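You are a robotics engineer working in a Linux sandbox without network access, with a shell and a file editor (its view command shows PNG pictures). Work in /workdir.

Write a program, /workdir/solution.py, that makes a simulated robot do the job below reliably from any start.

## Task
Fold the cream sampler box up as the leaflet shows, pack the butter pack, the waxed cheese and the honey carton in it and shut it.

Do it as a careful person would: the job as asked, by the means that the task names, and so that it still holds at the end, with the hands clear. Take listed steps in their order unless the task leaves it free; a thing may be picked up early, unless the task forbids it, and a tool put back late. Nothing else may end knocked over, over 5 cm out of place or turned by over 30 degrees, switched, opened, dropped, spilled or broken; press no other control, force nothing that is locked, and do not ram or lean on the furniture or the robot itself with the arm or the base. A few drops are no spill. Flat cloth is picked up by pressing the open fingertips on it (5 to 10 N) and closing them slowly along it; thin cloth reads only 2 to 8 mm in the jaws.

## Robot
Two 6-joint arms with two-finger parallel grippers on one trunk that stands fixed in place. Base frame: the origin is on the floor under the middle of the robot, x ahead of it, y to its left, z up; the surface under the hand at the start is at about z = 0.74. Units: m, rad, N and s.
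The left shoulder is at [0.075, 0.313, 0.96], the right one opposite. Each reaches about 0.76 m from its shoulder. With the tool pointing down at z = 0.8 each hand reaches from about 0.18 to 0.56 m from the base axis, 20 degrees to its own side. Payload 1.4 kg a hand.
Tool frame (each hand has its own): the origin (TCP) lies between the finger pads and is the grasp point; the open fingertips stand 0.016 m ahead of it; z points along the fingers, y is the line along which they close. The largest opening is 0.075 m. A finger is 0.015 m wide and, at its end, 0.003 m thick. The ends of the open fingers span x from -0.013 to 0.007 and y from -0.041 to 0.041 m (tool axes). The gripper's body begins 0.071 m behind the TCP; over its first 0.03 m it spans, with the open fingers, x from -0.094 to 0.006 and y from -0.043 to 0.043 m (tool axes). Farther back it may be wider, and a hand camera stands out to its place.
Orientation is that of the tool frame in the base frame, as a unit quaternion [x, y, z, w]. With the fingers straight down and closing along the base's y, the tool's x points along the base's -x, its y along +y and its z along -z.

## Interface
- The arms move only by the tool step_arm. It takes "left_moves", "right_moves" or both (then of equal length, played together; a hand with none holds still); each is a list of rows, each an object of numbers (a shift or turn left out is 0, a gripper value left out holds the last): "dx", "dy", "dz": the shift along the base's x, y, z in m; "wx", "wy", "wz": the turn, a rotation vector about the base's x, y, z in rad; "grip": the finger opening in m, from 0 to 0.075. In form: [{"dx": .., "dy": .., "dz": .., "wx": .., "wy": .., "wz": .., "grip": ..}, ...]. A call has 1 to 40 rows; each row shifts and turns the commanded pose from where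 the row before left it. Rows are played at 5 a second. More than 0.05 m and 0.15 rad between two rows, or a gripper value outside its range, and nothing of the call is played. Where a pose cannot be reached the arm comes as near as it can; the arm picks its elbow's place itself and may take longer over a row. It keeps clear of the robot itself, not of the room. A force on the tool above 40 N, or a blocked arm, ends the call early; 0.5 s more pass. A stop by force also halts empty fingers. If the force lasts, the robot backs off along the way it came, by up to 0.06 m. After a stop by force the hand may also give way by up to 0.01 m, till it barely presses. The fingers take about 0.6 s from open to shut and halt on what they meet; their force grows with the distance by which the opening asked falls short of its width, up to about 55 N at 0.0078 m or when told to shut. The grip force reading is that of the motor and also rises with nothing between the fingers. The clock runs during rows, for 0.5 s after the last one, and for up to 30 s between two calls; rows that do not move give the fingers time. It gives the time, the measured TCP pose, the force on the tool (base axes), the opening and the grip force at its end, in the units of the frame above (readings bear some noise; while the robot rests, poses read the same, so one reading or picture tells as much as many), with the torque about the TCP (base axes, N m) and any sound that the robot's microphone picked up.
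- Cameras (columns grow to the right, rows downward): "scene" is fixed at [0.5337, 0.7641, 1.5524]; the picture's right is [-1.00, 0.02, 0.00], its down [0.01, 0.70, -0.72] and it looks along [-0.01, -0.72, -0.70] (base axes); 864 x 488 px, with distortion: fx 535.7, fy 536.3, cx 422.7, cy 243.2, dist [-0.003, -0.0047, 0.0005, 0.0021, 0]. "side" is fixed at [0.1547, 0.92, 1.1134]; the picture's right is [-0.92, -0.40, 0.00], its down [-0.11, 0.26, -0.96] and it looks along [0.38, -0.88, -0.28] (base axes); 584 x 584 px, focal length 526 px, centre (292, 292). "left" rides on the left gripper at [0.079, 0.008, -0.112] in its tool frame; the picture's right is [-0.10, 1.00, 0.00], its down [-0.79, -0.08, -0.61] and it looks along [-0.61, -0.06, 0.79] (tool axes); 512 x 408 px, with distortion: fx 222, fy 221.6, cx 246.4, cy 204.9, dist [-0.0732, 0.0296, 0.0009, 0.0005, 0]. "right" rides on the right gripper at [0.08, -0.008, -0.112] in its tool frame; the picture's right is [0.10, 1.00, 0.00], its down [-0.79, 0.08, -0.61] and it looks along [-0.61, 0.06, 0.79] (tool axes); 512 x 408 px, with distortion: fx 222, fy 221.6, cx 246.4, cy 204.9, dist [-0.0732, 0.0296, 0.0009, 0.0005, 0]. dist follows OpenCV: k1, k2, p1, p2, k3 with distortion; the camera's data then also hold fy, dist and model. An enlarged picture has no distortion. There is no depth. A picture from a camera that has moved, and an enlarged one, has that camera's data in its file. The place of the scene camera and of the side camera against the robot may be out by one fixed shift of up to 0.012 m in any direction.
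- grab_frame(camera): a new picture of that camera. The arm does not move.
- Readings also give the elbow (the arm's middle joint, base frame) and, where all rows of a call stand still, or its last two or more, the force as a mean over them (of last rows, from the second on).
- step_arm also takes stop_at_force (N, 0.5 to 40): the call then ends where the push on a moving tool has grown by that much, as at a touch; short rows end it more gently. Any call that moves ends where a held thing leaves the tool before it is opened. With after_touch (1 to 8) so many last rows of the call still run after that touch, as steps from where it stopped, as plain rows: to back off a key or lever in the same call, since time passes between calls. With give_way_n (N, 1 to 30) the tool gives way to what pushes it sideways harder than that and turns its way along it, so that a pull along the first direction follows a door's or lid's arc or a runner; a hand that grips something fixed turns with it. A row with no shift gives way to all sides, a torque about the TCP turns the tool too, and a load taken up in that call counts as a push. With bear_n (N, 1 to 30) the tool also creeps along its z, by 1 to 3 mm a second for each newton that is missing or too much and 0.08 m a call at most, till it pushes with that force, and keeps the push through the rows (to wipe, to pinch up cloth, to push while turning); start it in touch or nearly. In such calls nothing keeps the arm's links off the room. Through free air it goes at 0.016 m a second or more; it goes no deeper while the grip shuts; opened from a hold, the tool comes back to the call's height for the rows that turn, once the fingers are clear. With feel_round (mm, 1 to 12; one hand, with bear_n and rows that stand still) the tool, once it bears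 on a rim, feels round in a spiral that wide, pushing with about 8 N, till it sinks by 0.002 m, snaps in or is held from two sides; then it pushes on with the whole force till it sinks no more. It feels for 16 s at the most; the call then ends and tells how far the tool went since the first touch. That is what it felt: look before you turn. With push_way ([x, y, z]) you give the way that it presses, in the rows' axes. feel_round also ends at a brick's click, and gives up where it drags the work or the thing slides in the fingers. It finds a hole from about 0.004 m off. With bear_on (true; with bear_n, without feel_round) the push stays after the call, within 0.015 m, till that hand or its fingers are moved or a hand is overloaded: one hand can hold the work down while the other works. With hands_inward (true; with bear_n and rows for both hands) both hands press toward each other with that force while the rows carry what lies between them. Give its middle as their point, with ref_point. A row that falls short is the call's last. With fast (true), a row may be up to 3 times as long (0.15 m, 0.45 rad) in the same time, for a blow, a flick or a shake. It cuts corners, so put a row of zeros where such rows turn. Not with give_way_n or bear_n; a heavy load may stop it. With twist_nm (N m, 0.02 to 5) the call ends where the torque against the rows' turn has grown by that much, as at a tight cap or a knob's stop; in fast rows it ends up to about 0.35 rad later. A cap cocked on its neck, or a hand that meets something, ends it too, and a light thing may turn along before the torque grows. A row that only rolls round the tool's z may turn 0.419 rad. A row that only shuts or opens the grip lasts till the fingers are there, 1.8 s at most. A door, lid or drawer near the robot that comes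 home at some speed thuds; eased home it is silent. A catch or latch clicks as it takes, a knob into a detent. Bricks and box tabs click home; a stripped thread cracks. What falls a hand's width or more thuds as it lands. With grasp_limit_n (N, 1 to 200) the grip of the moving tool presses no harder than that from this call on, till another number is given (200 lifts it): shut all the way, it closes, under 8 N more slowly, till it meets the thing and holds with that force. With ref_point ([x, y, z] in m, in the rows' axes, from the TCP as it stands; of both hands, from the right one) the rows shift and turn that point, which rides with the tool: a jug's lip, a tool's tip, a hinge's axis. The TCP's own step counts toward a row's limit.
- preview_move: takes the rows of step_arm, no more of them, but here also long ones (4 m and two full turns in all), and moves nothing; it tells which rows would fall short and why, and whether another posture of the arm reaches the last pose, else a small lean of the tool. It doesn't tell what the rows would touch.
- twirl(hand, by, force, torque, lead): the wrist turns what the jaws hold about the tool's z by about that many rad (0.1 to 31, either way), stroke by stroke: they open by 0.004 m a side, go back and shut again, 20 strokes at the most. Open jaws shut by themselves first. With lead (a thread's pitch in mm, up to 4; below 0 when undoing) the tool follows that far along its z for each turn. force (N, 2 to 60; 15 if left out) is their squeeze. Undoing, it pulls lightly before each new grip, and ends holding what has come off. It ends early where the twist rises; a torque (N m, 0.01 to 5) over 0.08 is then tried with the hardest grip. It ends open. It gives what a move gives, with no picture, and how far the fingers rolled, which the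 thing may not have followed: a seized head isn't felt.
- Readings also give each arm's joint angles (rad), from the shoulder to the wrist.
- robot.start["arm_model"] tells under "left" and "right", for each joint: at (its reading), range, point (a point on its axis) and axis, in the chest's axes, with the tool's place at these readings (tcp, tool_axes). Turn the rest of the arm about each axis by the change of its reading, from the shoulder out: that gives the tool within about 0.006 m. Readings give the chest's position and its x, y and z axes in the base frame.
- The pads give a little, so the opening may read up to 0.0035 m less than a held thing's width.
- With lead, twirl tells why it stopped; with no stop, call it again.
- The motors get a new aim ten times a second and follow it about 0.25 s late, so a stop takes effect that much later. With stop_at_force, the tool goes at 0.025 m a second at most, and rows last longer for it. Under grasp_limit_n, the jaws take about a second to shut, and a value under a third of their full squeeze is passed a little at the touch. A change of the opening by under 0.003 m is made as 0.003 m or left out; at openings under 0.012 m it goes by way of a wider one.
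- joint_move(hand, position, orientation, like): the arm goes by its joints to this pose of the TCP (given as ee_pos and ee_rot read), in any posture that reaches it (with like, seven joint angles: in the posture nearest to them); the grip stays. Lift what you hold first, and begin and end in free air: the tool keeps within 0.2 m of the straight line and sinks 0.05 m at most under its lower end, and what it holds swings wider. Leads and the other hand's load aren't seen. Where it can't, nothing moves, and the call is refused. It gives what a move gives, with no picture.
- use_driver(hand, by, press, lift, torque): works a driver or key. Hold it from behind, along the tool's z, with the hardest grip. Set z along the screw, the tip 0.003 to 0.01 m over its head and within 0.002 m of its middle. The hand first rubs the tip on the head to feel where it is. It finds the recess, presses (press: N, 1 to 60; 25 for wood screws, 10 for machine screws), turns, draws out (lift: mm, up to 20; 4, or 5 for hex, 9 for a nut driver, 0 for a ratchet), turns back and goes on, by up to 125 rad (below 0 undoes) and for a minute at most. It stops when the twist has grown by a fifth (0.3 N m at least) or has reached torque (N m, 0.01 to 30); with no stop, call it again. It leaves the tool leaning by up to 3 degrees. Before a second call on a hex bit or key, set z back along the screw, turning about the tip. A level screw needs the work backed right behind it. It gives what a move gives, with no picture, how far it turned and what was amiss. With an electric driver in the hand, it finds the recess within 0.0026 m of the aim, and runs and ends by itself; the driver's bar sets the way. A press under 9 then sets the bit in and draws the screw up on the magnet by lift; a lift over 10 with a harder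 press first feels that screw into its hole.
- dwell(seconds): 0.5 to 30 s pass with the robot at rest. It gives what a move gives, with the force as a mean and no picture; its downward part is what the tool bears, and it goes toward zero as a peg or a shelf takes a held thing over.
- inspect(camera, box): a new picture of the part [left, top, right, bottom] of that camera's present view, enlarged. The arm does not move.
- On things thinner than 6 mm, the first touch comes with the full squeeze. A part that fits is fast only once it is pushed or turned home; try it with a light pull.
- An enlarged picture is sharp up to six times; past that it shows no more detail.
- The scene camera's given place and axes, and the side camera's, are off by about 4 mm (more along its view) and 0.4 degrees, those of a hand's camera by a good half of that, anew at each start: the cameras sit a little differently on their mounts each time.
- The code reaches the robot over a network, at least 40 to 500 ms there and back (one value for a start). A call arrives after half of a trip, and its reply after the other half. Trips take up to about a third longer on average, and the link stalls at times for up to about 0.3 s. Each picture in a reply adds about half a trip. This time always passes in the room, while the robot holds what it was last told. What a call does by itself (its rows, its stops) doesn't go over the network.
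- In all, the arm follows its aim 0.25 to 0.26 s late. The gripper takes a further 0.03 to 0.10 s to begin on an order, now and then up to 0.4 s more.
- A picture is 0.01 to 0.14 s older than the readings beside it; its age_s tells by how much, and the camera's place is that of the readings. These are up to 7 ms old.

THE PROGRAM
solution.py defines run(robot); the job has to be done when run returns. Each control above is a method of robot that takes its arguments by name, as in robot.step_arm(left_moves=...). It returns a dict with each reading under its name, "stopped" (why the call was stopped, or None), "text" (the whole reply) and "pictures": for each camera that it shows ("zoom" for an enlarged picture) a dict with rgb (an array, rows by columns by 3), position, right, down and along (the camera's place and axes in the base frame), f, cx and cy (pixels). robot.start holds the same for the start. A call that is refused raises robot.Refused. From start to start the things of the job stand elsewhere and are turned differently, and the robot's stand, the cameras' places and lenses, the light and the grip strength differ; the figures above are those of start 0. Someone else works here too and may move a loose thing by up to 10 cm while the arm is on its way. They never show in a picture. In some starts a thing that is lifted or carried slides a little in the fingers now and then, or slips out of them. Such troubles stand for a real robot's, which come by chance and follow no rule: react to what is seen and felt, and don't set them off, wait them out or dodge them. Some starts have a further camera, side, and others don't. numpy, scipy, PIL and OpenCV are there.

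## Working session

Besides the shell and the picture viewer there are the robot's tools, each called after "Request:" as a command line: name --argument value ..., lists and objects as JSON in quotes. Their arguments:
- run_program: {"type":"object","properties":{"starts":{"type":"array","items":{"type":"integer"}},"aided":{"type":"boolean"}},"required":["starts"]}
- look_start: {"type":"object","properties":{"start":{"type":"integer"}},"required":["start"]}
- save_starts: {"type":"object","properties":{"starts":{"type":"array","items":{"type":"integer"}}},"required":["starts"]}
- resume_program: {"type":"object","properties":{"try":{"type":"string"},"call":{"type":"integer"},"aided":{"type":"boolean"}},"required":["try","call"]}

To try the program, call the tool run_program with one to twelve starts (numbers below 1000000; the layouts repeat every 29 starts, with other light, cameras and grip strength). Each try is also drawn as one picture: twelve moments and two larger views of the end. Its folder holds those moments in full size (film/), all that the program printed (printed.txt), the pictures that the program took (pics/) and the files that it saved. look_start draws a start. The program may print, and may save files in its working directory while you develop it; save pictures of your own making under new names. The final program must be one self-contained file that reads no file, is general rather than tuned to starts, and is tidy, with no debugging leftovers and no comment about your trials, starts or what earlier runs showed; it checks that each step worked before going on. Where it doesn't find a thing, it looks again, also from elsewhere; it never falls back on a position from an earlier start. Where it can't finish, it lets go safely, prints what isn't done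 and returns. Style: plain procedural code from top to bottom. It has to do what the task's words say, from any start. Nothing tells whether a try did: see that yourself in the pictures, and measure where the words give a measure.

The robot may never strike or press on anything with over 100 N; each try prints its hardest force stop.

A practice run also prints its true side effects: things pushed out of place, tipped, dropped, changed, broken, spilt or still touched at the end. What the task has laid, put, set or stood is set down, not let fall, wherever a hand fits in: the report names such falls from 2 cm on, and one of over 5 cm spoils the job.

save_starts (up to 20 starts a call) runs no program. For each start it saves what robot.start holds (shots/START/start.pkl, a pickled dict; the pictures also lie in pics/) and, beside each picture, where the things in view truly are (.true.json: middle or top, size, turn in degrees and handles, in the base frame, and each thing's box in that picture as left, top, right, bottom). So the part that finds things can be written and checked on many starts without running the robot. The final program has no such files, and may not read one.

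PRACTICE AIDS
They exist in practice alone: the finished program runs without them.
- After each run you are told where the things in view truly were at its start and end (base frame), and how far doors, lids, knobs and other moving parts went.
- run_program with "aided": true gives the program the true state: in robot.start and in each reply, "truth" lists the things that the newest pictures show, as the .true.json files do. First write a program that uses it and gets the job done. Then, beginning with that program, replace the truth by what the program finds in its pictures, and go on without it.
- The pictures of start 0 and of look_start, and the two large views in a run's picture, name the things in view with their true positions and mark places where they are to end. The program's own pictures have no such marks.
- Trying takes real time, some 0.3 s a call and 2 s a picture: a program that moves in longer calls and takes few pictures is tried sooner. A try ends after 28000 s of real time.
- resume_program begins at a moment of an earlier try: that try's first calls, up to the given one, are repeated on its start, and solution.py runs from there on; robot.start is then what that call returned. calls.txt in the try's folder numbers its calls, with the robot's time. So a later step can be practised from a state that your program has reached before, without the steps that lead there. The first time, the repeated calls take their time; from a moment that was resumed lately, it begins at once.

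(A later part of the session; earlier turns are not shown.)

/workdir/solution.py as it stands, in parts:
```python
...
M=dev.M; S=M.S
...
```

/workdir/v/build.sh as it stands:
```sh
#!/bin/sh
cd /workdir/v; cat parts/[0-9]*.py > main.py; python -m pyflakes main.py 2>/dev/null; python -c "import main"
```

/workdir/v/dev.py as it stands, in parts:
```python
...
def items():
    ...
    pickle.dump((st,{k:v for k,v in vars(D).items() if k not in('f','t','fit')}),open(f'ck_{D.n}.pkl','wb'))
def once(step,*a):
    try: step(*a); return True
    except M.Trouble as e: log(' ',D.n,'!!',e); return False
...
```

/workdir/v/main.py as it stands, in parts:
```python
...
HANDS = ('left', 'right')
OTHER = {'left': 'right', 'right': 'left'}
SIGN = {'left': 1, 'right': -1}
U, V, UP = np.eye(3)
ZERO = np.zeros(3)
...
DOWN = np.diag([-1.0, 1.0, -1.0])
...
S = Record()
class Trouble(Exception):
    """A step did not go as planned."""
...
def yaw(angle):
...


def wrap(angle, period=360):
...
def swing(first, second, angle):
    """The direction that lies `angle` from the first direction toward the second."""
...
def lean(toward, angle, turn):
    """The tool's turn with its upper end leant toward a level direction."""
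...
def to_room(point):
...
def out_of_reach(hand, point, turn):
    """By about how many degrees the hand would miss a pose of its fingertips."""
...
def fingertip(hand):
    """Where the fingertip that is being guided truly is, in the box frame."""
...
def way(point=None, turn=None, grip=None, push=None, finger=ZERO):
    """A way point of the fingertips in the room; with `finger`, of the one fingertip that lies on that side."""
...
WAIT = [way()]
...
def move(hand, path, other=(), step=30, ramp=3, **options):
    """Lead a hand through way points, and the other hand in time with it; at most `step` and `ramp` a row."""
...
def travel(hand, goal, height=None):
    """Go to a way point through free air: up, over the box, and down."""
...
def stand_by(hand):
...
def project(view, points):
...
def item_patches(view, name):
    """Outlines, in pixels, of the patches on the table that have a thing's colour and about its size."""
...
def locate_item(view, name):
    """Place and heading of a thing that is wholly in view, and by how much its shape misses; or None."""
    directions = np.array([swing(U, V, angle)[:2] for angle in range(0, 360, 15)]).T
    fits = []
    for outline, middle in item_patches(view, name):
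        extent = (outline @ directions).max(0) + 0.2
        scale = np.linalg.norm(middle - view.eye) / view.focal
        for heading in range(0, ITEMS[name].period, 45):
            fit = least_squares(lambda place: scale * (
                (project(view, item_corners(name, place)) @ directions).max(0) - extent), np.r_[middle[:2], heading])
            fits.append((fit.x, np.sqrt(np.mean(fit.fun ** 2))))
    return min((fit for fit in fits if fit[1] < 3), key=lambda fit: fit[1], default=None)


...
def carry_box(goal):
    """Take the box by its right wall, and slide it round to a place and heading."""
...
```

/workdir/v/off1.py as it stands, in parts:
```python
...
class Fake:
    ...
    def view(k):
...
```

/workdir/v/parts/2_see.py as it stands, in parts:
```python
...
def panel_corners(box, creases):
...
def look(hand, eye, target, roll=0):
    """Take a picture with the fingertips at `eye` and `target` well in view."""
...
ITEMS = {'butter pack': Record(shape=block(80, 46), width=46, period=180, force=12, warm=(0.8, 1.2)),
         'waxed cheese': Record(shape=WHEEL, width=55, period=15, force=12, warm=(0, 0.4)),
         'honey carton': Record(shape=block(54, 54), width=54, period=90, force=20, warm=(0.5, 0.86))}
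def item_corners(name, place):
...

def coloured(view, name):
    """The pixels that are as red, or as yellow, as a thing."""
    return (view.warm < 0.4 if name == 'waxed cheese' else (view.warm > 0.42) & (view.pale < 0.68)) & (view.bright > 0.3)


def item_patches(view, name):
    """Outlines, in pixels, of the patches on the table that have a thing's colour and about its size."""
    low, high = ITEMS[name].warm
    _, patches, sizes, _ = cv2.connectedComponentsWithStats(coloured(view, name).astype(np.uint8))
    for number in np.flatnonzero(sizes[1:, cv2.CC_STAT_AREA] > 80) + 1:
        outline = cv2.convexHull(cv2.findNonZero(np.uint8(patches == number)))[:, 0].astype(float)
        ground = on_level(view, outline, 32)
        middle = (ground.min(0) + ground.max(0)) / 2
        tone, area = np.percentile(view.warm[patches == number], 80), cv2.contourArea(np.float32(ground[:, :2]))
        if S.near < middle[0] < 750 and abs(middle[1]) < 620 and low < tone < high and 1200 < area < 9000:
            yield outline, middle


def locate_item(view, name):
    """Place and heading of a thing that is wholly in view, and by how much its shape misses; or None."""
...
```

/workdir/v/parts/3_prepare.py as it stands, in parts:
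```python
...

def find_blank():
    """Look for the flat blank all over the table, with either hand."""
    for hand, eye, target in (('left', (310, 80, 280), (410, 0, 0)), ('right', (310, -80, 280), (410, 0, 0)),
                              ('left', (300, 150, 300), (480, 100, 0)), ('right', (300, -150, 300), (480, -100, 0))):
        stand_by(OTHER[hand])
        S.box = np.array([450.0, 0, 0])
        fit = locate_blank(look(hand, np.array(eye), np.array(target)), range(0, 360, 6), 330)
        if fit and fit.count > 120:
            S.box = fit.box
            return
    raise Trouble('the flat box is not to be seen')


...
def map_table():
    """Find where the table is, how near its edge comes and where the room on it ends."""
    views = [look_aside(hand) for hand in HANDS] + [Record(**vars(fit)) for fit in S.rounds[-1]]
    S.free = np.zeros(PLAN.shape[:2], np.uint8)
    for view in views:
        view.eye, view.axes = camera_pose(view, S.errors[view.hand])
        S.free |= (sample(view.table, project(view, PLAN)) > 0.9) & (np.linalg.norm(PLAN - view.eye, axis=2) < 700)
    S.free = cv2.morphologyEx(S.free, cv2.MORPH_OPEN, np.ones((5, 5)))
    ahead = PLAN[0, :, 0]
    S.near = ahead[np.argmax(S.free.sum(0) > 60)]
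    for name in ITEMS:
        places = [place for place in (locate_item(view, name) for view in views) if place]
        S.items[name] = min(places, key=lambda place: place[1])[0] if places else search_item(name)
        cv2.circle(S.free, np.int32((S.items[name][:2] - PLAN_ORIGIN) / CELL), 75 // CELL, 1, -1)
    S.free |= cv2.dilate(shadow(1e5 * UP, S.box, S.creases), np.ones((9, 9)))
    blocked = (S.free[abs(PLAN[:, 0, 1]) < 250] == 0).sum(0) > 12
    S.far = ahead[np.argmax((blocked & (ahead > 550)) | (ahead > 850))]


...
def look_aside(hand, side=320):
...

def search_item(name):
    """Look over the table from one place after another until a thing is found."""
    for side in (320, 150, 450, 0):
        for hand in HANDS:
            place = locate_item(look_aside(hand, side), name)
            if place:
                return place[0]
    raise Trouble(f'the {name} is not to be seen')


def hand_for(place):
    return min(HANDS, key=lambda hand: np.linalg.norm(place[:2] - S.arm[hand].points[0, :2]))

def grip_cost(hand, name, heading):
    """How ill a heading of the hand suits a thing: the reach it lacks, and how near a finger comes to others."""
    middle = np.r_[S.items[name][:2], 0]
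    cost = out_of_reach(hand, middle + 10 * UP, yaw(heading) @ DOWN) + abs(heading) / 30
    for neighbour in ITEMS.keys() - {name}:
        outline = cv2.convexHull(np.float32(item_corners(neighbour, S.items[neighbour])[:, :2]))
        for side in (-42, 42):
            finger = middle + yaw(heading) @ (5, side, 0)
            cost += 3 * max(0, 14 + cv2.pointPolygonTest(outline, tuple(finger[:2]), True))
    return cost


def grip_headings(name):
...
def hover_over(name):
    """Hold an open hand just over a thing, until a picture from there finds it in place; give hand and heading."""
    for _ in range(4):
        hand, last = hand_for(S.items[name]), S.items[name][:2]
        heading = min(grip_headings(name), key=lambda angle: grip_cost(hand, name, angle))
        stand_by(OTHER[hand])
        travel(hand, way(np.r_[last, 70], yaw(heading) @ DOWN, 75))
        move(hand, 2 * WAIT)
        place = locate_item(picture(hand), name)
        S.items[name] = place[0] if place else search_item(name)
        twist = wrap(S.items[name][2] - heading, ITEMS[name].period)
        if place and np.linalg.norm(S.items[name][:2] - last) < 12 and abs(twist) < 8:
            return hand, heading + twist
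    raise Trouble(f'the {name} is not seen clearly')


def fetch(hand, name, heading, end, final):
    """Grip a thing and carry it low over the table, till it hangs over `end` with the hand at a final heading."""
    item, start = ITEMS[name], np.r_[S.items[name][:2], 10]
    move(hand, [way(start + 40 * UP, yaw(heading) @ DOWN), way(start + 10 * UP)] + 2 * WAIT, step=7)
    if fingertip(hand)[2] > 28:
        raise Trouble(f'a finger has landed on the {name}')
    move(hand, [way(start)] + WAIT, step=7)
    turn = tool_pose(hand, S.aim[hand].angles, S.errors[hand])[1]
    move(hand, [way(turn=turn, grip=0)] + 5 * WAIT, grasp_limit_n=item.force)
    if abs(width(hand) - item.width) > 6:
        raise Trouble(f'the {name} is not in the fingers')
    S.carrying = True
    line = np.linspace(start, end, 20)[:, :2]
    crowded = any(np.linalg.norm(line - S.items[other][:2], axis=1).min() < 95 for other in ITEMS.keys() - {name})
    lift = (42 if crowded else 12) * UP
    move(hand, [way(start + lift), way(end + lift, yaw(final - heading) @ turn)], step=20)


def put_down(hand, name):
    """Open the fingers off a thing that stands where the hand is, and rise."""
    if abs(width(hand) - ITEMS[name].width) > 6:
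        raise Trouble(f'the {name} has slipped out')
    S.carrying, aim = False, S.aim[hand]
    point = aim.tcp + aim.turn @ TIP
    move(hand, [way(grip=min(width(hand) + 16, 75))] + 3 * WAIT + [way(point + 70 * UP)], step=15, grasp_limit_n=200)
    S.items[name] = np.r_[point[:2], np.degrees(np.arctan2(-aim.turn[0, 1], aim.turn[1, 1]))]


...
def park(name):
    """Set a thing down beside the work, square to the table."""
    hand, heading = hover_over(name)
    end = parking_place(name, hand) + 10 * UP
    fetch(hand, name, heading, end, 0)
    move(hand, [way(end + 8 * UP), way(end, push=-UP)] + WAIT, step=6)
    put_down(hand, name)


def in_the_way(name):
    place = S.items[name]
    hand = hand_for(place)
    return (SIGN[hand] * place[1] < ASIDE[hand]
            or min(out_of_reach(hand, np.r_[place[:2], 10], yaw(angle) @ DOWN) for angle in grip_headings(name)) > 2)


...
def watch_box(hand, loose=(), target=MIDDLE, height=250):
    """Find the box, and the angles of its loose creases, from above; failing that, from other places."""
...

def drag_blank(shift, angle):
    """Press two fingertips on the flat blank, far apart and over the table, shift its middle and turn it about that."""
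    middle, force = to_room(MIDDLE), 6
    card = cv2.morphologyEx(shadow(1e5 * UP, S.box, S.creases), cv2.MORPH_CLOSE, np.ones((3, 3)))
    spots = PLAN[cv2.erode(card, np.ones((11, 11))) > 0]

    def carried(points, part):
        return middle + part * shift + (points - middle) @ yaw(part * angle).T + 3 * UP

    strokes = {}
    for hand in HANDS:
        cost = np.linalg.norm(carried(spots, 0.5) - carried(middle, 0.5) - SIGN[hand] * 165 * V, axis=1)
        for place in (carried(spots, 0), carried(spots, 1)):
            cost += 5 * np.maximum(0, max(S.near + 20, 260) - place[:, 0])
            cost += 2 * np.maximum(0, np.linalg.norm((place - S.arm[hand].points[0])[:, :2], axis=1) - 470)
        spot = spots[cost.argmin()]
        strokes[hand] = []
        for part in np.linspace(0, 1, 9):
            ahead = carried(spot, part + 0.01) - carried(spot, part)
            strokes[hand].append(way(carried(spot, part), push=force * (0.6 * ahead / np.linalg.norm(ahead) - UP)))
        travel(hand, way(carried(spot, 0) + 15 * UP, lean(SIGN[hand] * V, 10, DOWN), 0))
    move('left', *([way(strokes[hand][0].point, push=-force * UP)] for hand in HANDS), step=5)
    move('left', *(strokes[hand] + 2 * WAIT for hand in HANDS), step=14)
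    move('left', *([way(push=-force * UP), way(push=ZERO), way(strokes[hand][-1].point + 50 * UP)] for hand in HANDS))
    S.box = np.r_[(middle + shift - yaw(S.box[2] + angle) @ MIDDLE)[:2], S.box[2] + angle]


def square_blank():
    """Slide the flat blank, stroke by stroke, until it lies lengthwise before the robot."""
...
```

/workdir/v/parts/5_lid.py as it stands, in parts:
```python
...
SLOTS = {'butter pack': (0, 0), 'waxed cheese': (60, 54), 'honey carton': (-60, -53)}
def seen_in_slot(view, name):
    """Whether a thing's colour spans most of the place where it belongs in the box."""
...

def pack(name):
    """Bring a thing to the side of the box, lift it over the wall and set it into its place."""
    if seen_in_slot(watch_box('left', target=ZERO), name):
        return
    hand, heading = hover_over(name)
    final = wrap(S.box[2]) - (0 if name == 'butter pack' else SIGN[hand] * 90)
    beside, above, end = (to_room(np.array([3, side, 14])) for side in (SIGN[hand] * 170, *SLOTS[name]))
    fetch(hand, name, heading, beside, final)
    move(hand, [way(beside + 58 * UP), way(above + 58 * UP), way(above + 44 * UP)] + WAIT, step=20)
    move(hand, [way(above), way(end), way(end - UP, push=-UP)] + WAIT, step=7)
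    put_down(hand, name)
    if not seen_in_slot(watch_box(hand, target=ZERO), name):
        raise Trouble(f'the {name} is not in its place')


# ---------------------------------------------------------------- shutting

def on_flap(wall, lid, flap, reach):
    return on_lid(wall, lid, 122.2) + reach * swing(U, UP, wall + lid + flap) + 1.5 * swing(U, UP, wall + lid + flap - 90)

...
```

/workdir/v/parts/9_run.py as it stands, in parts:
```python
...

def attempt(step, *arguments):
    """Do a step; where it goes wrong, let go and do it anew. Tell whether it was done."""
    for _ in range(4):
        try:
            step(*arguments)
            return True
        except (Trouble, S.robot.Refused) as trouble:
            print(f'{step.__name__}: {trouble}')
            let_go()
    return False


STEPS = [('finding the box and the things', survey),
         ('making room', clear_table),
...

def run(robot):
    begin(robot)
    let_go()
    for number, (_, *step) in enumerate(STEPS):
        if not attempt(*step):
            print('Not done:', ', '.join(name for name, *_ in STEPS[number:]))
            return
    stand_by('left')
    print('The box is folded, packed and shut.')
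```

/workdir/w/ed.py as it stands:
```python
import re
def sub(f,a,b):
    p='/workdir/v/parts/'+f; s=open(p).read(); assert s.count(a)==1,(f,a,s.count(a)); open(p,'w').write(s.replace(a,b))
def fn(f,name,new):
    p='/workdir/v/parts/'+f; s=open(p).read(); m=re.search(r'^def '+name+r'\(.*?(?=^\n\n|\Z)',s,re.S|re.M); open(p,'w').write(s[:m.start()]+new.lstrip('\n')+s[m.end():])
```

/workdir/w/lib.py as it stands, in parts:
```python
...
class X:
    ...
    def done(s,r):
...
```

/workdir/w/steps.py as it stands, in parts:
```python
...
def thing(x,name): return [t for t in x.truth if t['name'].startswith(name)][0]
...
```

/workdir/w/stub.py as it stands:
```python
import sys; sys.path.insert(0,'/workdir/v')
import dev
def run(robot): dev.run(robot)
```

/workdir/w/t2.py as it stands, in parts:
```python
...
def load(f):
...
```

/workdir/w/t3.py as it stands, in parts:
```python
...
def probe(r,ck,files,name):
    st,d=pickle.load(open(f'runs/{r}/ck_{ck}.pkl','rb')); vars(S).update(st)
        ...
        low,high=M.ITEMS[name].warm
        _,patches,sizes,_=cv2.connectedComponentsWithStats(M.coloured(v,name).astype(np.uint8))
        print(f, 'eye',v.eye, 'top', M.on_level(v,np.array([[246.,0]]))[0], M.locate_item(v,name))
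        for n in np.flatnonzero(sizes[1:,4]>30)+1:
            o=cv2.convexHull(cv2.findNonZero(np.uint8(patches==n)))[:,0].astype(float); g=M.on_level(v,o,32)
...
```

```bash
cd /workdir && cp w/stub.py solution.py && cat v/parts/4_fold.py
```

```text
def carry_box(goal):
    """Take the box by its right wall, and slide it round to a place and heading."""
    start, spot = S.box, np.array([-38, -103, 28])
    stand_by('left')
    travel('right', at(spot + 40 * UP, DOWN, 38))
    move('right', [at(spot)], step=15)
    pinch('right', 'right wall')
    angle, path = wrap(goal[2] - start[2]), []
    for part in np.linspace(0, 1, 13):
        # The lid must have swung clear of what stands beyond it before the box moves away from the robot.
        ahead = part ** 3 if goal[0] > start[0] else 1 - (1 - part) ** 3
        S.box = start + (ahead * (goal[0] - start[0]), part * (goal[1] - start[1]), part * angle)
        path.append(at(spot, DOWN))
    move('right', path + 2 * WAIT + [at(grip=36)] + 2 * WAIT + [at(spot + 60 * UP)])


def turn_box(goal):
    for _ in range(4):
        watch_box('right')
        if np.linalg.norm(S.box[:2] - goal[:2]) < 18 and abs(wrap(S.box[2] - goal[2])) < 6:
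            return
        carry_box(goal)
    raise Trouble('the box does not come to its place')


# ---------------------------------------------------------------- folding the tray

CROSSWISE = np.array([360.0, -50, 90])
FRONT = np.array([-66.5, 0, 1.5])
BEFORE_FRONT = -130 * U


def expect(hand, angles, tolerance, target=MIDDLE):
    """Look whether creases have come to rest at about these angles."""
    S.creases.update(angles)
    watch_box(hand, angles, target)
    for name, angle in angles.items():
        if abs(S.creases[name] - angle) > tolerance:
            raise Trouble(f'the {name} stands at {S.creases[name]:.0f} degrees')


def pinch(hand, name, least=1, most=5):
    move(hand, [way(grip=0)] + 3 * WAIT)
    if not least < width(hand) < most:
        raise Trouble(f'the {name} is not in the fingers')


def hold_down(hand, point, toward, tilt, force):
    """Pin the card to the table with the shut fingertips, the hand leaning out of the other one's way."""
    stand_by(OTHER[hand])
    travel(hand, at(point + 15 * UP, lean(toward, tilt, across(toward)), 0))
    move(hand, [at(point + 3 * UP, push=-3 * UP), at(push=-force * UP)], step=6, ramp=6)


def prise_up(hand, edge, out, length, top):
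    """Start a crease: set one fingertip against the panel's edge, pin the card with the other, and roll the hand."""
    level = across(out)
    stand_by(OTHER[hand])
    travel(hand, at(edge + 9 * out + 12 * UP, lean(out, 7, level), 75, finger=out))
    move(hand, [at(edge + 9 * out, push=-2 * UP, finger=out), at(edge - 2 * out, push=-1.5 * out - 2 * UP, finger=out)]
         + WAIT, step=5)
    pin = (fingertip(hand) - 75 * out) * (1, 1, 0) + 3 * UP
    move(hand, [at(pin, lean(out, 5, level), push=-21 * UP, finger=-out)], ramp=5)
    move(hand, [at(pin, grip=65, finger=-out)] + 2 * WAIT, grasp_limit_n=14)
    path = []
    for angle in top * np.linspace(0, 1, 11) ** 1.7:
        span = 75 * out + length * (swing(out, UP, angle) - out) - 3 * UP
        slope = np.degrees(np.arctan2(span[2], span @ out))
        path.append(at(pin, lean(out, -slope, level), np.linalg.norm(span) - 10,
                       -np.interp(angle, (20, 45), (21, 15)) * UP, -out))
    move(hand, path)
    move(hand, [at(pin, grip=75, finger=-out)] + WAIT + [at(push=ZERO), at(pin + 15 * out + 60 * UP, finger=-out)],
         ramp=7, grasp_limit_n=200)


def slip_under(hand, hinge, out, radius):
    travel(hand, at(hinge + (radius + 35) * out + 20 * UP, lean(out, 45, across(out)), 0))
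    move(hand, [at(hinge + (radius + 30) * out + 4 * UP), at(hinge + radius * out + 4 * UP, push=-out)], step=8)


def sweep(hand, hinge, out, radius, top, most, seconds=2):
    """Carry a panel over from behind, pushing the harder the more it lags, until an angle or a force is reached."""
    def behind(angle, force):
        return at(hinge + radius * swing(out, UP, angle), push=force * swing(UP, -out, angle - 10))

    reached, force = 10, 3
    for _ in range(20):
        goal = min(reached + 22, top)
        move(hand, [behind(goal, force)] + WAIT, step=7)
        arm = fingertip(hand) - hinge
        reached = np.degrees(np.arctan2(max(arm[2], 0), arm @ out))
        force = max(force + 0.2 * radius * np.radians(goal - reached), 0)
        if reached > top - 3 or force > most:
            break
    call('dwell', seconds=seconds)
    move(hand, [behind(angle, 0) for angle in np.linspace(reached, 60, 6)] + [at(hinge + 65 * out + 65 * UP)], ramp=6)


def bear(point, turn, grip, finger, least, most):
    """Lead a finger of the right hand to a point against a load, pushing the harder the more it lags; give the lag."""
    push = yaw(-S.box[2]) @ S.aim['right'].push
    for _ in range(3):
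        move('right', [at(point, turn, grip, push, finger)] + WAIT, step=8, ramp=1.5)
        lag = point - fingertip('right')
        push = np.clip(push + (0.13, 0, 0.4) * lag, least, most)
        if abs(lag[0]) < 2 and abs(lag[2]) < 4:
            break
    return lag


def fold_side(hand):
    """Fold a side wall far past upright, and farther if need be, until it springs back to just short of upright."""
    name, out = hand + ' side', SIGN[hand] * V
    watch_box(OTHER[hand], [name])
    if S.creases[name] < 14:
        prise_up(hand, 152.5 * out, out, 51, 50)
        expect(OTHER[hand], {name: 22}, 11)
    for top in (149, 156):
        if S.creases[name] < 84:
            hold_down(OTHER[hand], -45 * out, -out, 22, 20)
            slip_under(hand, 101.5 * out + 1.5 * UP, out, 38)
            sweep(hand, 101.5 * out + 1.5 * UP, out, 38, top, 11, 25)
            S.creases.update({hand + ' front ear': -9, hand + ' back ear': -9})
            expect(hand, {name: 87}, 16)


def wall_axes(side, angle):
    """The foot of a side wall that stands at an angle, the way up along it and the way in from it."""
    out = SIGN[side] * V
    return 101.5 * out + 1.5 * UP, swing(out, UP, angle), swing(UP, -out, angle)


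def twist_ear(hand, side, end, start, facing):
    """Pinch an ear from above and twist it in; the hand's camera faces along the ear or against it."""
    def on_ear(angle, wall=85, rise=0, grip=None):
        foot, up, inward = wall_axes(side, wall)
        along, fingers = swing(end, inward, angle), wall_axes(side, max(wall, 78))
        heading = facing * swing(end, fingers[2], angle)
        return at(foot + 63 * end + (33 + 5 * facing) * along + 27 * up + rise * fingers[1],
                  np.c_[heading, np.cross(heading, fingers[1]), -fingers[1]], grip)

    wall = S.creases[side + ' side']
    travel(hand, on_ear(start, wall, 50, 50))
    move(hand, [on_ear(start, wall)], step=20)
    move(hand, [on_ear(start, grip=0)], step=4)
    pinch(hand, 'ear')
    move(hand, [on_ear(angle) for angle in np.linspace(start, 150, 13)] + 4 * WAIT)
    move(hand, [on_ear(angle) for angle in np.linspace(150, 85, 6)] + [at(grip=25)] + WAIT + [on_ear(85, rise=60)])


def fold_back_ear(hand):
    """Twist a back ear in, then squeeze it flat on its wall, so that it rests past square and clears the back wall."""
    name, out = hand + ' back ear', SIGN[hand] * V
    watch_box(OTHER[hand], [name])
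    hold_down(OTHER[hand], max(-25, 295 - S.box[0]) * U - 45 * out, -out, 22, 14)
    if S.creases[name] < 55:
        twist_ear(hand, hand, U, S.creases[name], -1)
    foot, up, inward = wall_axes(hand, 80)
    wall = foot + 21 * up + 30 * U
    astride = wall + 12 * inward
    travel(hand, at(astride + 70 * U, np.c_[-U, -SIGN[hand] * inward, -up], 48))
    move(hand, [at(astride)] + WAIT, step=12)
    move(hand, [at(wall + 2.5 * inward, grip=0)] + 8 * WAIT, step=3)
    squeezed = width(hand)
    move(hand, [at(astride + 4 * U, grip=48), at(astride + 30 * U + 50 * up)], step=8)
    expect(hand, {name: 96}, 25)
    if squeezed < 5:
        raise Trouble(f'the {name} was not caught')


def fold_front_ear(side):
    """Twist a front ear in, to rest a little short of square, so that the front wall will take it along."""
    name = side + ' front ear'
    watch_box('left', [name])
    if S.creases[name] < 55:
        hold_down('left', 135 * U, U, 25, 14)
        twist_ear('right', side, -U, S.creases[name], -SIGN[side])
        expect('right', {name: 79}, 25)


def on_front(wall, inner, reach, outside=0):
    """A point on the inner wall, for the slopes of the front wall and of the inner wall."""
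    return FRONT + 53 * swing(-U, UP, wall) + reach * swing(-U, UP, inner) + outside * swing(-U, UP, inner - 90)


def front_turn(angle):
    return lean(-U, angle, across(U))


def raise_front():
    """Pinch the inner wall, which stands a little off the table, and carry the front wall upright by it."""
    travel('right', at(FRONT - 125 * U + 30 * UP, front_turn(58), 40, finger=-U))
    move('right', [at(FRONT - 120 * U + 3 * UP, finger=-U), at(FRONT - 80 * U + 3 * UP, push=1.5 * U, finger=-U)], step=7)
    move('right', [at(on_front(0, 45, 28), front_turn(45), 0, ZERO)], step=6)
    pinch('right', 'inner wall')

    def carried(angle, push):
        return at(on_front(angle, 45 + 0.68 * angle, 28), front_turn(45 - 0.68 * angle), push=push)

    S.creases.update({'front wall': 37, 'wall top': 30})
    move('right', [carried(angle, U - UP) for angle in range(10, 91, 10)] + 3 * WAIT)
    move('right', [carried(angle, ZERO) for angle in (75, 60, 45)] + [at(on_front(42, 62, 28), front_turn(28), 14)])


def crease_wall_top():
    """Grip right down to the front wall and twist the wall top well over, or the next crease would take its share."""
    def twisted(wall, inner, force=0, grip=None):
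        return at(FRONT + 50 * swing(-U, UP, wall), front_turn(90 - inner), grip, -force * UP)

    move('right', [twisted(42, 55)] + WAIT, step=8)
    move('right', [at(grip=0)] + 5 * WAIT, grasp_limit_n=35)
    move('right', [twisted(*stage) for stage in ((30, 58, 2), (18, 62, 4), (6, 68, 7), (2, 90, 9), (2, 118, 9))] + WAIT, step=8)
    call('dwell', seconds=12)
    S.creases.update({'front wall': 12, 'wall top': 64})
    move('right', [twisted(10, 102, 3), twisted(20, 86), twisted(20, 86, grip=18)] + WAIT + [at(on_front(20, 86, 75))],
         step=12, grasp_limit_n=200)


def on_inner_wall(droop):
    return FRONT + 53 * UP + 7 * U + 37 * swing(U, -UP, droop)


def roll_inner_wall():
    """Push the front wall upright with one finger, and roll the hand so that the other bears the inner wall down."""
    start = S.creases['front wall']
    travel('right', at(on_front(start, start, 25, 8), front_turn(55), 68, finger=-U))
    move('right', [at(on_front(start, start, -9, 5), finger=-U)], step=8)
    for angle in np.linspace(start, 93, 6)[1:]:
        outer = on_front(angle, angle, np.interp(angle, (55, 90), (-10, -15)))
        bear(outer, front_turn(55), 68, -U, (0, 0, -2), (5, 0, 1))
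    move('right', [at(outer, grip=grip, finger=-U) for grip in np.linspace(68, 50, 6)])
    for droop in range(-35, 36, 10):
        span = on_inner_wall(droop) - on_front(90, 90, np.interp(droop, (-35, -5), (-15, -24)))
        turn = front_turn(np.degrees(np.arctan2(span[2], span[0])))
        lag = bear(on_inner_wall(droop), turn, np.linalg.norm(span), U, (0, 0, -20), (5, 0, -1))
        if np.linalg.norm(lag) > 13:
            raise Trouble('the inner wall does not go down')
    move('right', [at(on_inner_wall(droop), front_turn(0), grip, 2 * U - force * UP, U)
                   for droop, grip, force in ((45, 35, 13), (55, 30, 12), (65, 24, 10), (75, 18, 8))] + WAIT, step=5)


def seat_tabs():
    """Pinch both walls and bear down while the pinch eases, until the tabs have dropped into their slots."""
    for force in (200, 14, 20, 10):
        if S.heard.count('click') < 2:
            move('right', [at(FRONT + 4 * U + 16 * UP, grip=0, push=-4 * UP)] + WAIT, grasp_limit_n=force)
            pinch('right', 'rolled wall', 5, 22)
            move('right', [at(push=-17 * UP)] + 2 * WAIT)
            for eased in (14, 9, 5):
                move('right', 4 * WAIT, grasp_limit_n=min(eased, force))
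            move('right', [at(grip=15, push=-2 * UP)] + 2 * WAIT, ramp=8)
    move('right', [at(grip=30, push=ZERO), at(FRONT + 4 * U + 100 * UP)], grasp_limit_n=200)
    S.creases.update({'wall top': 70, 'inner wall': 90})


def press_wall_top():
    """Press the wall top level with the breadth of the shut fingertips, which drives the tabs fully home."""
    travel('right', at(FRONT + 8 * U + 72 * UP, DOWN, 0))
    move('right', 2 * WAIT + [at(FRONT + 8 * U + 54 * UP, push=-4 * UP), at(push=-26 * UP)] + 2 * WAIT, step=6, ramp=2)
    height = fingertip('right')[2]
    move('right', [at(push=ZERO), at(FRONT + 8 * U + 100 * UP)], ramp=8)
    if height < 40:
        raise Trouble('the fingers slid off the front wall')


def lift_inner_wall():
    """Prise the inner wall up, as often as it takes for a finger to fit under it."""
    for _ in range(4):
        watch_box('left', ['wall top'])
        if S.creases['front wall'] + S.creases['wall top'] > 12:
            return
        prise_up('right', -171.5 * U + 30 * V, -U, 54, 56)
    raise Trouble('the inner wall does not come off the table')


def fold_front():
    """Raise the front wall, roll the inner wall over the ears and lock its tabs in the floor."""
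    watch_box('right', ['front wall'], BEFORE_FRONT)
    fresh = S.creases['wall top'] < 50 and S.creases['front wall'] < 22
    if fresh:
        lift_inner_wall()
    if S.creases['front wall'] < 78:
        hold_down('left', 5 * U + 32 * V, U, 33, 20)
        if fresh:
            raise_front()
            crease_wall_top()
        roll_inner_wall()
    else:
        travel('right', at(FRONT + 9 * U + 65 * UP, front_turn(0), 40))
        move('right', [at(FRONT + 9 * U + 16 * UP)] + WAIT, step=10)
    seat_tabs()
    expect('right', {'front wall': 89}, 11, BEFORE_FRONT)
    press_wall_top()
    S.creases.update({name: 89 for name in CREASES if name.endswith(('side', 'front ear', 'top', 'inner wall'))})
    if S.heard.count('click') < 2:
        raise Trouble('the tabs have not clicked home')
```

```bash
cd /workdir && cat > w/t6.py <<'E'
import glob,re,numpy as np
for f in sorted(glob.glob('runs/*/trace.txt')):
    last=None; it={}; out=[]
    for l in open(f):
        w=l.split()[1].split(':')[0] if len(l.split())>1 else ''
        m=re.search(r' box \[\s*(\S+)\s+(\S+)\s*\]',l)
        if m:
            b=np.array([float(m[1]),float(m[2])])
            if last is not None and np.linalg.norm(b)>25 and np.linalg.norm(b-last)>25 and w not in('drag_blank','carry_box','let_go','find_blank','picture_blank'): out.append(f'{l.split()[0]} {w} box{b}')
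            last=b
        for n,v in re.findall(r'(but|wax|hon)\[([^\]]*)\]',l):
            v=np.array(v.split(),float)
            if n in it and np.linalg.norm(v[:2]-it[n][:2])>12 and w not in('pack','park','put_down') and not (w=='fetch' and v[2]>17) and v[2]<18: out.append(f'{l.split()[0]} {w} {n}{(v-it[n])[:2]}')
            it[n]=v
    if out: print(f[5:-10],'; '.join(out[:6]))
E
python w/t6.py
```

```text
069_start0 9 learn_arms box[-10.7  41.3]; 80 stand_by box[16.3 21.8]
070_start1 92 stand_by box[ 6.9 28.4]; 102 stand_by box[10.6 34.2]; 112 stand_by box[10.1 34.2]; 122 stand_by box[-1.7 32.9]; 132 stand_by box[-22.7  30.3]; 142 stand_by box[-23.7  25.3]
070_start8 10 learn_arms box[-2.4 27.4]; 91 stand_by box[-9.2 23.4]; 101 stand_by box[-21.9  20.8]
074_start1 335 watch_box box[-231.    57.6]
084_start1 707 tuck_flap box[-29.8  -3.6]
087_start0 9 learn_arms box[-8.4 35.1]
087_start13 8 learn_arms box[-31.4  64.6]
087_start8 10 learn_arms box[-2.4 27.4]; 91 stand_by box[ 8.  40.3]
094_start0 9 learn_arms box[-8.4 35.1]
094_start13 8 learn_arms box[-31.4  64.6]; 42 hover_over wax[ 6. 50.]; 62 let_go but[10. 31.]
094_start2 14 stand_by box[-25.1  -2.3]; 82 stand_by box[10.8 32.3]; 91 stand_by box[-20.8  32.7]; 100 stand_by box[-36.2  14. ]; 109 stand_by box[-37.   -0.8]
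094_start4 9 learn_arms box[36.4  4.2]; 48 fetch wax[ 33. 252.]; 54 fetch but[79. 16.]
094_start8 44 learn_arms box[-6.9 31.7]; 78 hover_over hon[ 67. -22.]; 113 stand_by box[-11.9  24.6]; 122 stand_by box[ 1.7 61.7]; 131 stand_by box[ 1.4 33.2]; 436 click_tabs box[-27.4  -0.6]
098_start5 9 learn_arms box[ 45.5 -31.1]
098_start6 10 learn_arms box[ 9.4 27.9]
098_start7 69 stand_by box[-10.1 -30.6]
099_start1 99 stand_by box[-24.1 -11.6]; 108 stand_by box[-27.1   5.7]
099_start14 8 learn_arms box[ 4.5 45.9]
099_start16 106 stand_by box[-25.3   1.2]
100_start11 46 fetch but[81. 54.]
100_start14 51 hover_over wax[  0. -50.]
100_start17 536 hover_over hon[-42.  40.]; 537 hover_over hon[-11.  10.]
100_start18 543 fetch wax[-47. -54.]; 564 pack box[  6.9 -67.1]
100_start8 70 stand_by box[ 8.3 45. ]
```

```bash
cd /workdir && cat > w/e.py <<'E'
import sys; sys.path.insert(0,'w')
from ed import *
P='v/parts/'
fn(P+'2_see.py','coloured','''def coloured(view, name):
    """Number the patches that are as red, or as yellow, as a thing. The red rim round a label may have gaps."""
    if name == 'waxed cheese':
        pixels, gap = (view.warm < 0.43) & (view.bright > 0.3), 9
    else:
        pixels, gap = (view.warm > 0.42) & (view.pale < 0.68) & (view.bright > 0.3), 1
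    return cv2.connectedComponents(cv2.dilate(np.uint8(pixels), np.ones((gap, gap))))[1] * pixels
''')
sub(P+'2_see.py','''    _, patches, sizes, _ = cv2.connectedComponentsWithStats(coloured(view, name).astype(np.uint8))
    for number in np.flatnonzero(sizes[1:, cv2.CC_STAT_AREA] > 80) + 1:
''','''    patches = coloured(view, name)
    for number in np.flatnonzero(np.bincount(patches.ravel())[1:] > 60) + 1:
''')
sub(P+'2_see.py','period=15, force=12, warm=(0, 0.4)','period=15, force=12, warm=(0, 0.43)')
fn(P+'3_prepare.py','look_aside','''def look_aside(hand, eye, target, roll):
    mirror = (1, SIGN[hand], 1)
    stand_by(OTHER[hand])
    return look(hand, np.array(eye) * mirror, np.array(target) * mirror, SIGN[hand] * roll)
''')
fn(P+'3_prepare.py','search_item','''def search_item(name):
    """Look over the table from one place after another until a thing is found, first on the side where it was."""
    first = hand_for(S.items[name]) if name in S.items else 'left'
    for pair in (TABLE_LOOKS[:2], TABLE_LOOKS[2:4], TABLE_LOOKS[4:]):
        for hand in (first, OTHER[first]):
            for pose in pair:
                place = locate_item(look_aside(hand, *pose), name)
                if place:
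                    return place[0]
    raise Trouble(f'the {name} is not to be seen')
''')
sub(P+'3_prepare.py','''

def find_blank():''','''# Places of the left fingertips, the spot that is looked at and the roll, for pictures of the things on the table.
TABLE_LOOKS = [((300, 320, 290), (400, 320, 0), 0), ((290, 270, 260), (300, 360, 0), 70),
               ((300, 150, 290), (400, 150, 0), 0), ((300, 380, 290), (400, 450, 0), 0),
               ((290, 200, 260), (300, 110, 0), -70), ((420, 300, 220), (500, 300, 0), 35)]


def find_blank():''')
sub(P+'3_prepare.py','[look_aside(hand) for hand in HANDS]','[look_aside(hand, *TABLE_LOOKS[0]) for hand in HANDS]')
fn(P+'3_prepare.py','grip_cost','''def obstacles(name):
    """The corners of the other things, and of the panels of the box that stand off the table."""
    return ([item_corners(other, S.items[other]) for other in ITEMS.keys() - {name}]
            + [corners for corners in panel_corners(S.box, S.creases) if corners[:, 2].max() > 12])


def distance_to(corners, point):
    return -cv2.pointPolygonTest(cv2.convexHull(np.float32(corners[:, :2])), tuple(point[:2]), True)


def grip_turn(place, heading):
    """Fingers down at a heading; close to the robot the hand leans, to keep its camera off the trunk."""
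    return yaw(heading) @ lean(U, np.clip(0.45 * (225 - place[0]), 0, 28), DOWN)


def grip_cost(hand, name, heading):
    """How ill a heading of the hand suits a thing: the reach it lacks, and how near it comes to what is around."""
    middle = np.r_[S.items[name][:2], 10]
    fingers = [middle + yaw(heading) @ (5, side, 0) for side in (-42, 42)]
    return (out_of_reach(hand, middle, grip_turn(middle, heading)) + abs(heading) / 30
            + max(0, 250 - middle[0]) * max(0, abs(heading) - 50) / 60
            + sum(3 * max(0, 14 - distance_to(corners, finger)) for corners in obstacles(name) for finger in fingers))
''')
sub(P+'3_prepare.py','travel(hand, way(np.r_[last, 70], yaw(heading) @ DOWN, 75))','travel(hand, way(np.r_[last, 70], grip_turn(last, heading), 75))')
sub(P+'3_prepare.py','way(start + 40 * UP, yaw(heading) @ DOWN)','way(start + 40 * UP, grip_turn(start, heading))')
sub(P+'3_prepare.py','''    line = np.linspace(start, end, 20)[:, :2]
    crowded = any(np.linalg.norm(line - S.items[other][:2], axis=1).min() < 95 for other in ITEMS.keys() - {name})
    lift = (42 if crowded else 12) * UP
    move(hand, [way(start + lift), way(end + lift, yaw(final - heading) @ turn)], step=20)
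''','''    lift = 15 + max((corners[:, 2].max() for corners in obstacles(name) for point in np.linspace(start, end, 20)
                     if distance_to(corners, point) < 56), default=0)
    move(hand, [way(start + part * (end - start) + lift * UP, yaw(part * (final - heading)) @ turn)
                for part in (0, 0.5, 1)], step=20)
''')
sub(P+'3_prepare.py','''def put_down(hand, name):
    """Open the fingers off a thing that stands where the hand is, and rise."""
''','''def put_down(hand, name, place):
    """Ease a thing down the last bit to a place of the fingertips, open the fingers off it, and rise."""
    move(hand, [way(place, push=-UP)] + WAIT, step=6)
''')
sub(P+'3_prepare.py','''    move(hand, [way(end + 8 * UP), way(end, push=-UP)] + WAIT, step=6)
    put_down(hand, name)
''','''    put_down(hand, name, end)
''')
sub(P+'3_prepare.py','''            or min(out_of_reach(hand, np.r_[place[:2], 10], yaw(angle) @ DOWN) for angle in grip_headings(name)) > 2)''',
'''            or min(grip_cost(hand, name, heading) for heading in grip_headings(name)) > 5)''')
fn(P+'5_lid.py','pack','''def pack(name):
    """Bring a thing to the side of the box, lift it over the wall and set it into its place."""
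    if seen_in_slot(watch_box('left', target=ZERO), name):
        return
    hand, heading = hover_over(name)
    final = wrap(S.box[2]) - (0 if name == 'butter pack' else SIGN[hand] * 90)
    beside, above, end = (to_room(np.array([3, side, 14])) for side in (SIGN[hand] * 170, *SLOTS[name]))
    fetch(hand, name, heading, beside, final)
    move(hand, [way(beside + 74 * UP), way(above + 74 * UP), way(above + 56 * UP)] + WAIT, step=20)
    move(hand, [way(above + 18 * UP)] + 2 * WAIT, step=7)
    if fingertip(hand)[2] > 41:
        move(hand, [way(above + 74 * UP), way(beside + 74 * UP), way(beside + 25 * UP)], step=20)
        put_down(hand, name, beside - 4 * UP)
        raise Trouble(f'the {name} does not go down into its place')
    move(hand, [way(above + 3 * UP), way(end + 2 * UP)], step=7)
    put_down(hand, name, end - UP)
    if not seen_in_slot(watch_box(hand, target=ZERO), name):
        raise Trouble(f'the {name} is not in its place')
''')
E
python w/e.py && sh v/build.sh && sed -i 's/^        _,patches,sizes,_=.*/        patches=M.coloured(v,name); sizes=np.bincount(patches.ravel())/; s/np.flatnonzero(sizes\[1:,4\]>30)/np.flatnonzero(sizes[1:]>30)/' w/t3.py && python - <<'E'
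import sys; sys.path.insert(0,'w')
from t3 import *
probe('100_start19',294,(48,58,68,78,88),'waxed cheese')
probe('100_start18',113,(10,14,39,44,48,58,68,78),'waxed cheese')
E
```

```text
Traceback (most recent call last):
  File "/workdir/w/e.py", line 4, in <module>
    fn(P+'2_see.py','coloured','''def coloured(view, name):
    ~~^^^^^^^^^^^^^^^^^^^^^^^^^^^^^^^^^^^^^^^^^^^^^^^^^^^^^
  File "/workdir/w/ed.py", line 5, in fn
    p='/workdir/v/parts/'+f; s=open(p).read(); m=re.search(r'^def '+name+r'\(.*?(?=^\n\n|\Z)',s,re.S|re.M); open(p,'w').write(s[:m.start()]+new.lstrip('\n')+s[m.end():])
                               ~~~~^^^
FileNotFoundError: [Errno 2] No such file or directory: '/workdir/v/parts/v/parts/2_see.py'
```

```bash
cd /workdir && sed -i "s#^P='v/parts/'#P=''#" w/e.py && python w/e.py && sh v/build.sh && sed -i 's/^        _,patches,sizes,_=.*/        patches=M.coloured(v,name); sizes=np.bincount(patches.ravel())/; s/np.flatnonzero(sizes\[1:,4\]>30)/np.flatnonzero(sizes[1:]>30)/' w/t3.py && python - <<'E'
import sys; sys.path.insert(0,'w')
from t3 import *
probe('100_start19',294,(48,58,68,78,88),'waxed cheese')
probe('100_start18',113,(10,14,39,44,48,58,68,78),'waxed cheese')
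E
```

```text
100_start19 near 171.0 far 900
runs/100_start19/pics/048_left.png eye [199.4 326.5 398.4] top [234.8 330.2   0. ] None
    426 [246.  294.1  32. ] 0.41 1664
runs/100_start19/pics/058_left.png eye [201.2 329.3 399.4] top [232.4 334.2  -0. ] None
    457 [244.8 293.5  32. ] 0.41 1808
runs/100_start19/pics/068_left.png eye [202.2 159.3 399.6] top [235.4 160.6   0. ] None
    268 [255.7 285.7  32. ] 0.41 944
runs/100_start19/pics/078_left.png eye [202.9 359.4 398.5] top [231.5 454.5   0. ] None
    698 [240.3 296.3  32. ] 0.41 2132
runs/100_start19/pics/088_left.png eye [193.9  15.4 396. ] top [247.2  -8.4   0. ] None
100_start18 near 228.0 far 765.0
runs/100_start18/pics/010_left.png eye [200.4 123.7 385.9] top [234.1   3.6   0. ] (array([476.8, 139.2,   7.9]), np.float64(2.3759079539398207))
    367 [465.4 138.2  32. ] 0.36 2406
runs/100_start18/pics/014_left.png eye [194.2 128.1 373.8] top [255.4 -12.5   0. ] (array([475.7, 140.1,   7. ]), np.float64(2.80725291235824))
    429 [462.5 139.5  32. ] 0.36 2420
runs/100_start18/pics/039_left.png eye [371.4 277.  248.7] top [404.8 137.3   0. ] None
    1431 [472.3 142.8  32. ] 0.35 2270
runs/100_start18/pics/044_left.png eye [185.9 208.8 236.5] top [ 295.2 -122.2    0. ] (array([473.1, 141.9,  30.7]), np.float64(2.704644438552264))
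    579 [451.7 144.7  32. ] 0.36 2659
runs/100_start18/pics/048_left.png eye [193.8 327.9 400.9] top [228.5 331.5   0. ] None
    305 [465.2 151.7  32. ] 0.37 2325
runs/100_start18/pics/058_left.png eye [195.7 328.7 399.1] top [229.6 334.8   0. ] None
    307 [465.8 150.5  32. ] 0.36 2332
runs/100_start18/pics/068_left.png eye [193.5 158.6 401.2] top [228.4 161.6   0. ] None
    284 [464.  140.9  32. ] 0.37 2221
runs/100_start18/pics/078_left.png eye [195.8 358.6 399.3] top [227.2 455.4   0. ] None
    402 [465.  154.4  32. ] 0.35 2392
```

```bash
cd /workdir && cat > w/t7.py <<'E'
import sys,os,re; sys.path.insert(0,'w')
from t2 import *
from scipy.optimize import least_squares
D=np.array([M.swing(M.U,M.V,a)[:2] for a in range(0,360,15)]).T
rows={n:[] for n in M.ITEMS}
for r in sorted(glob.glob('runs/09[89]_start*')+glob.glob('runs/100_start*')):
    cks=sorted(int(re.findall(r'ck_(\d+)',f)[0]) for f in glob.glob(r+'/ck_*.pkl'))
    st,d=pickle.load(open(f'{r}/ck_{cks[0]}.pkl','rb')); vars(S).update(st)
    fs=[f for f in sorted(glob.glob(r+'/pics/0*.png')) if re.search('left|right',os.path.basename(f)) and 5<int(os.path.basename(f)[:3])<55]
    for f in fs:
        v=load(f)
        for name in M.ITEMS:
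            t=d['truth'][name]; c=np.array(t['centre'][:2])*1000+d['gauge'][:2]
            for o,mid in M.item_patches(v,name):
                ext=(o@D).max(0)+.2; sc=np.linalg.norm(mid-v.eye)/v.focal
                fit=min((least_squares(lambda p:((M.project(v,M.item_corners(name,p))@D).max(0)-ext),np.r_[mid[:2],h]) for h in range(0,M.ITEMS[name].period,45)),key=lambda f:f.cost)
                cut=(o<2).any() or (o>(509,405)).any()
                rows[name].append((sc,fit.fun.mean(),fit.fun.std(),np.sqrt(np.mean(fit.fun**2))*sc,np.linalg.norm(fit.x[:2]-c),cut,int(r.split('start')[1]),int(os.path.basename(f)[:3])))
pickle.dump(rows,open('w/rows.pkl','wb'))
np.set_printoptions(precision=2)
for n,R in rows.items():
    R=np.array(R); g=R[(R[:,4]<15)&(R[:,5]==0)]
    print(n,len(R),len(g),'scale',np.percentile(g[:,0],[5,50,95]),'mean px',np.percentile(g[:,1],[5,25,50,75,95]),'std px',np.percentile(g[:,2],[50,75,90,95]),'rms mm',np.percentile(g[:,3],[25,50,75,90]))
    print(R[(R[:,4]>=15)&(R[:,3]<6)])
E
python w/t7.py
```

```text
butter pack 157 134 scale [1.35 2.05 2.99] mean px [-0.04  0.16  0.31  0.52  1.61] std px [0.62 0.72 0.94 1.82] rms mm [1.21 1.51 1.89 2.29]
[]
waxed cheese 146 111 scale [1.17 1.99 2.86] mean px [-0.7  -0.38  0.3   1.25  2.03] std px [0.81 1.11 1.33 1.4 ] rms mm [1.17 2.15 4.03 5.19]
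[[ 2.36  1.55  1.16  4.56 15.42  0.   14.   28.  ]
 [ 2.11  1.98  1.27  4.97 19.01  0.    8.   30.  ]]
honey carton 142 102 scale [1.29 2.35 3.13] mean px [-0.13 -0.02  0.15  0.41  1.1 ] std px [0.51 0.62 0.69 0.75] rms mm [1.11 1.28 1.5  1.81]
[[  0.85  -3.97   4.96   5.39 560.57   0.    10.    54.  ]
 [  2.74  -0.15   0.91   2.54 565.76   0.     5.    29.  ]
 [  2.03   1.13   1.39   3.62 603.27   0.     7.    29.  ]
 [  2.19  -0.15   1.35   2.98 551.85   0.    11.    29.  ]
 [  2.19  -0.19   1.34   2.96 551.5    0.    11.    29.  ]]
```

```bash
cd /workdir && cat > w/e.py <<'E'
import sys; sys.path.insert(0,'w')
from ed import *
sub('2_see.py','''            fits.append((fit.x, np.sqrt(np.mean(fit.fun ** 2))))
    return min((fit for fit in fits if fit[1] < 3), key=lambda fit: fit[1], default=None)''','''            miss = np.sqrt(np.mean(fit.fun ** 2))
            # From afar the thin red rim of the cheese fades into its label.
            if miss < 3 or name == 'waxed cheese' and miss < 2.7 * scale:
                fits.append((fit.x, miss))
    return min(fits, key=lambda fit: fit[1], default=None)''')
sub('9_run.py','''def attempt(step, *arguments):
    """Do a step; where it goes wrong, let go and do it anew. Tell whether it was done."""
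    for _ in range(4):
        try:
            step(*arguments)
''','''def attempt(place, step, *arguments):
    """Do a step; where it goes wrong, let go, put the box back if it has strayed, and do it anew. Tell if it was done."""
    for number in range(4):
        try:
            if number and place:
                fetch_back(place())
            step(*arguments)
''')
s=open('v/parts/9_run.py').read()
a=s.index('STEPS = ['); b=s.index('def run(')
s=s[:a]+'''# Each step with its name and the place that the box should have for it.
STEPS = [('finding the box and the things', None, survey),
         ('making room', None, clear_table),
         ('laying the box square', None, square_blank),
         ('measuring the box', None, refine_arms),
         ('the right side', lengthwise, fold_side, 'right'),
         ('the left side', lengthwise, fold_side, 'left'),
         ('the right back ear', lengthwise, fold_back_ear, 'right'),
         ('the left back ear', lengthwise, fold_back_ear, 'left'),
         ('turning the box', None, turn_box, crosswise),
         ('the left front ear', crosswise, fold_front_ear, 'left'),
         ('the right front ear', crosswise, fold_front_ear, 'right'),
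         ('the front wall', crosswise, fold_front),
         ('the back wall', crosswise, raise_back),
         ('the flap', crosswise, fold_flap),
         ('turning the box back', None, turn_box, lengthwise),
         ('the left wing', lengthwise, fold_wing, 'left'),
         ('the right wing', lengthwise, fold_wing, 'right'),
         *((f'packing the {name}', lengthwise, pack, name) for name in SLOTS),
         ('turning the box for shutting', None, turn_box, crosswise),
         ('shutting the box', crosswise, shut)]


'''+s[b:]
open('v/parts/9_run.py','w').write(s)
fn('4_fold.py','turn_box','''def lies_at(goal, distance, angle):
    return np.linalg.norm(S.box[:2] - goal[:2]) < distance and abs(wrap(S.box[2] - goal[2])) < angle


def turn_box(place):
    for _ in range(4):
        watch_box('right')
        if lies_at(place(), 18, 6):
            return
        carry_box(place())
    raise Trouble('the box does not come to its place')


def fetch_back(place):
    """Bring the box to its place again if it has been pushed far from it."""
    if not lies_at(place(), 45, 16):
        if S.creases['right side'] > 60:
            turn_box(place)
        else:
            square_blank()
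''')
sub('9_run.py','fetch_back(place())','fetch_back(place)')
sub('4_fold.py','CROSSWISE = np.array([360.0, -50, 90])\n','')
sub('3_prepare.py','''def drag_blank(shift''','''def crosswise():
    """The box's place with the lid pointing to the left, so that each hand has one end of it."""
    return np.array([360.0, -50, 90])


def drag_blank(shift''')
s=open('v/dev.py').read()
s=s.replace("def once(step,*a):","def once(place,step,*a):")
open('v/dev.py','w').write(s)
E
python w/e.py && sh v/build.sh && grep -n CROSSWISE v/main.py; python -m pyflakes v/main.py 2>&1 | head
```

```text
python3.13: No module named pyflakes
```

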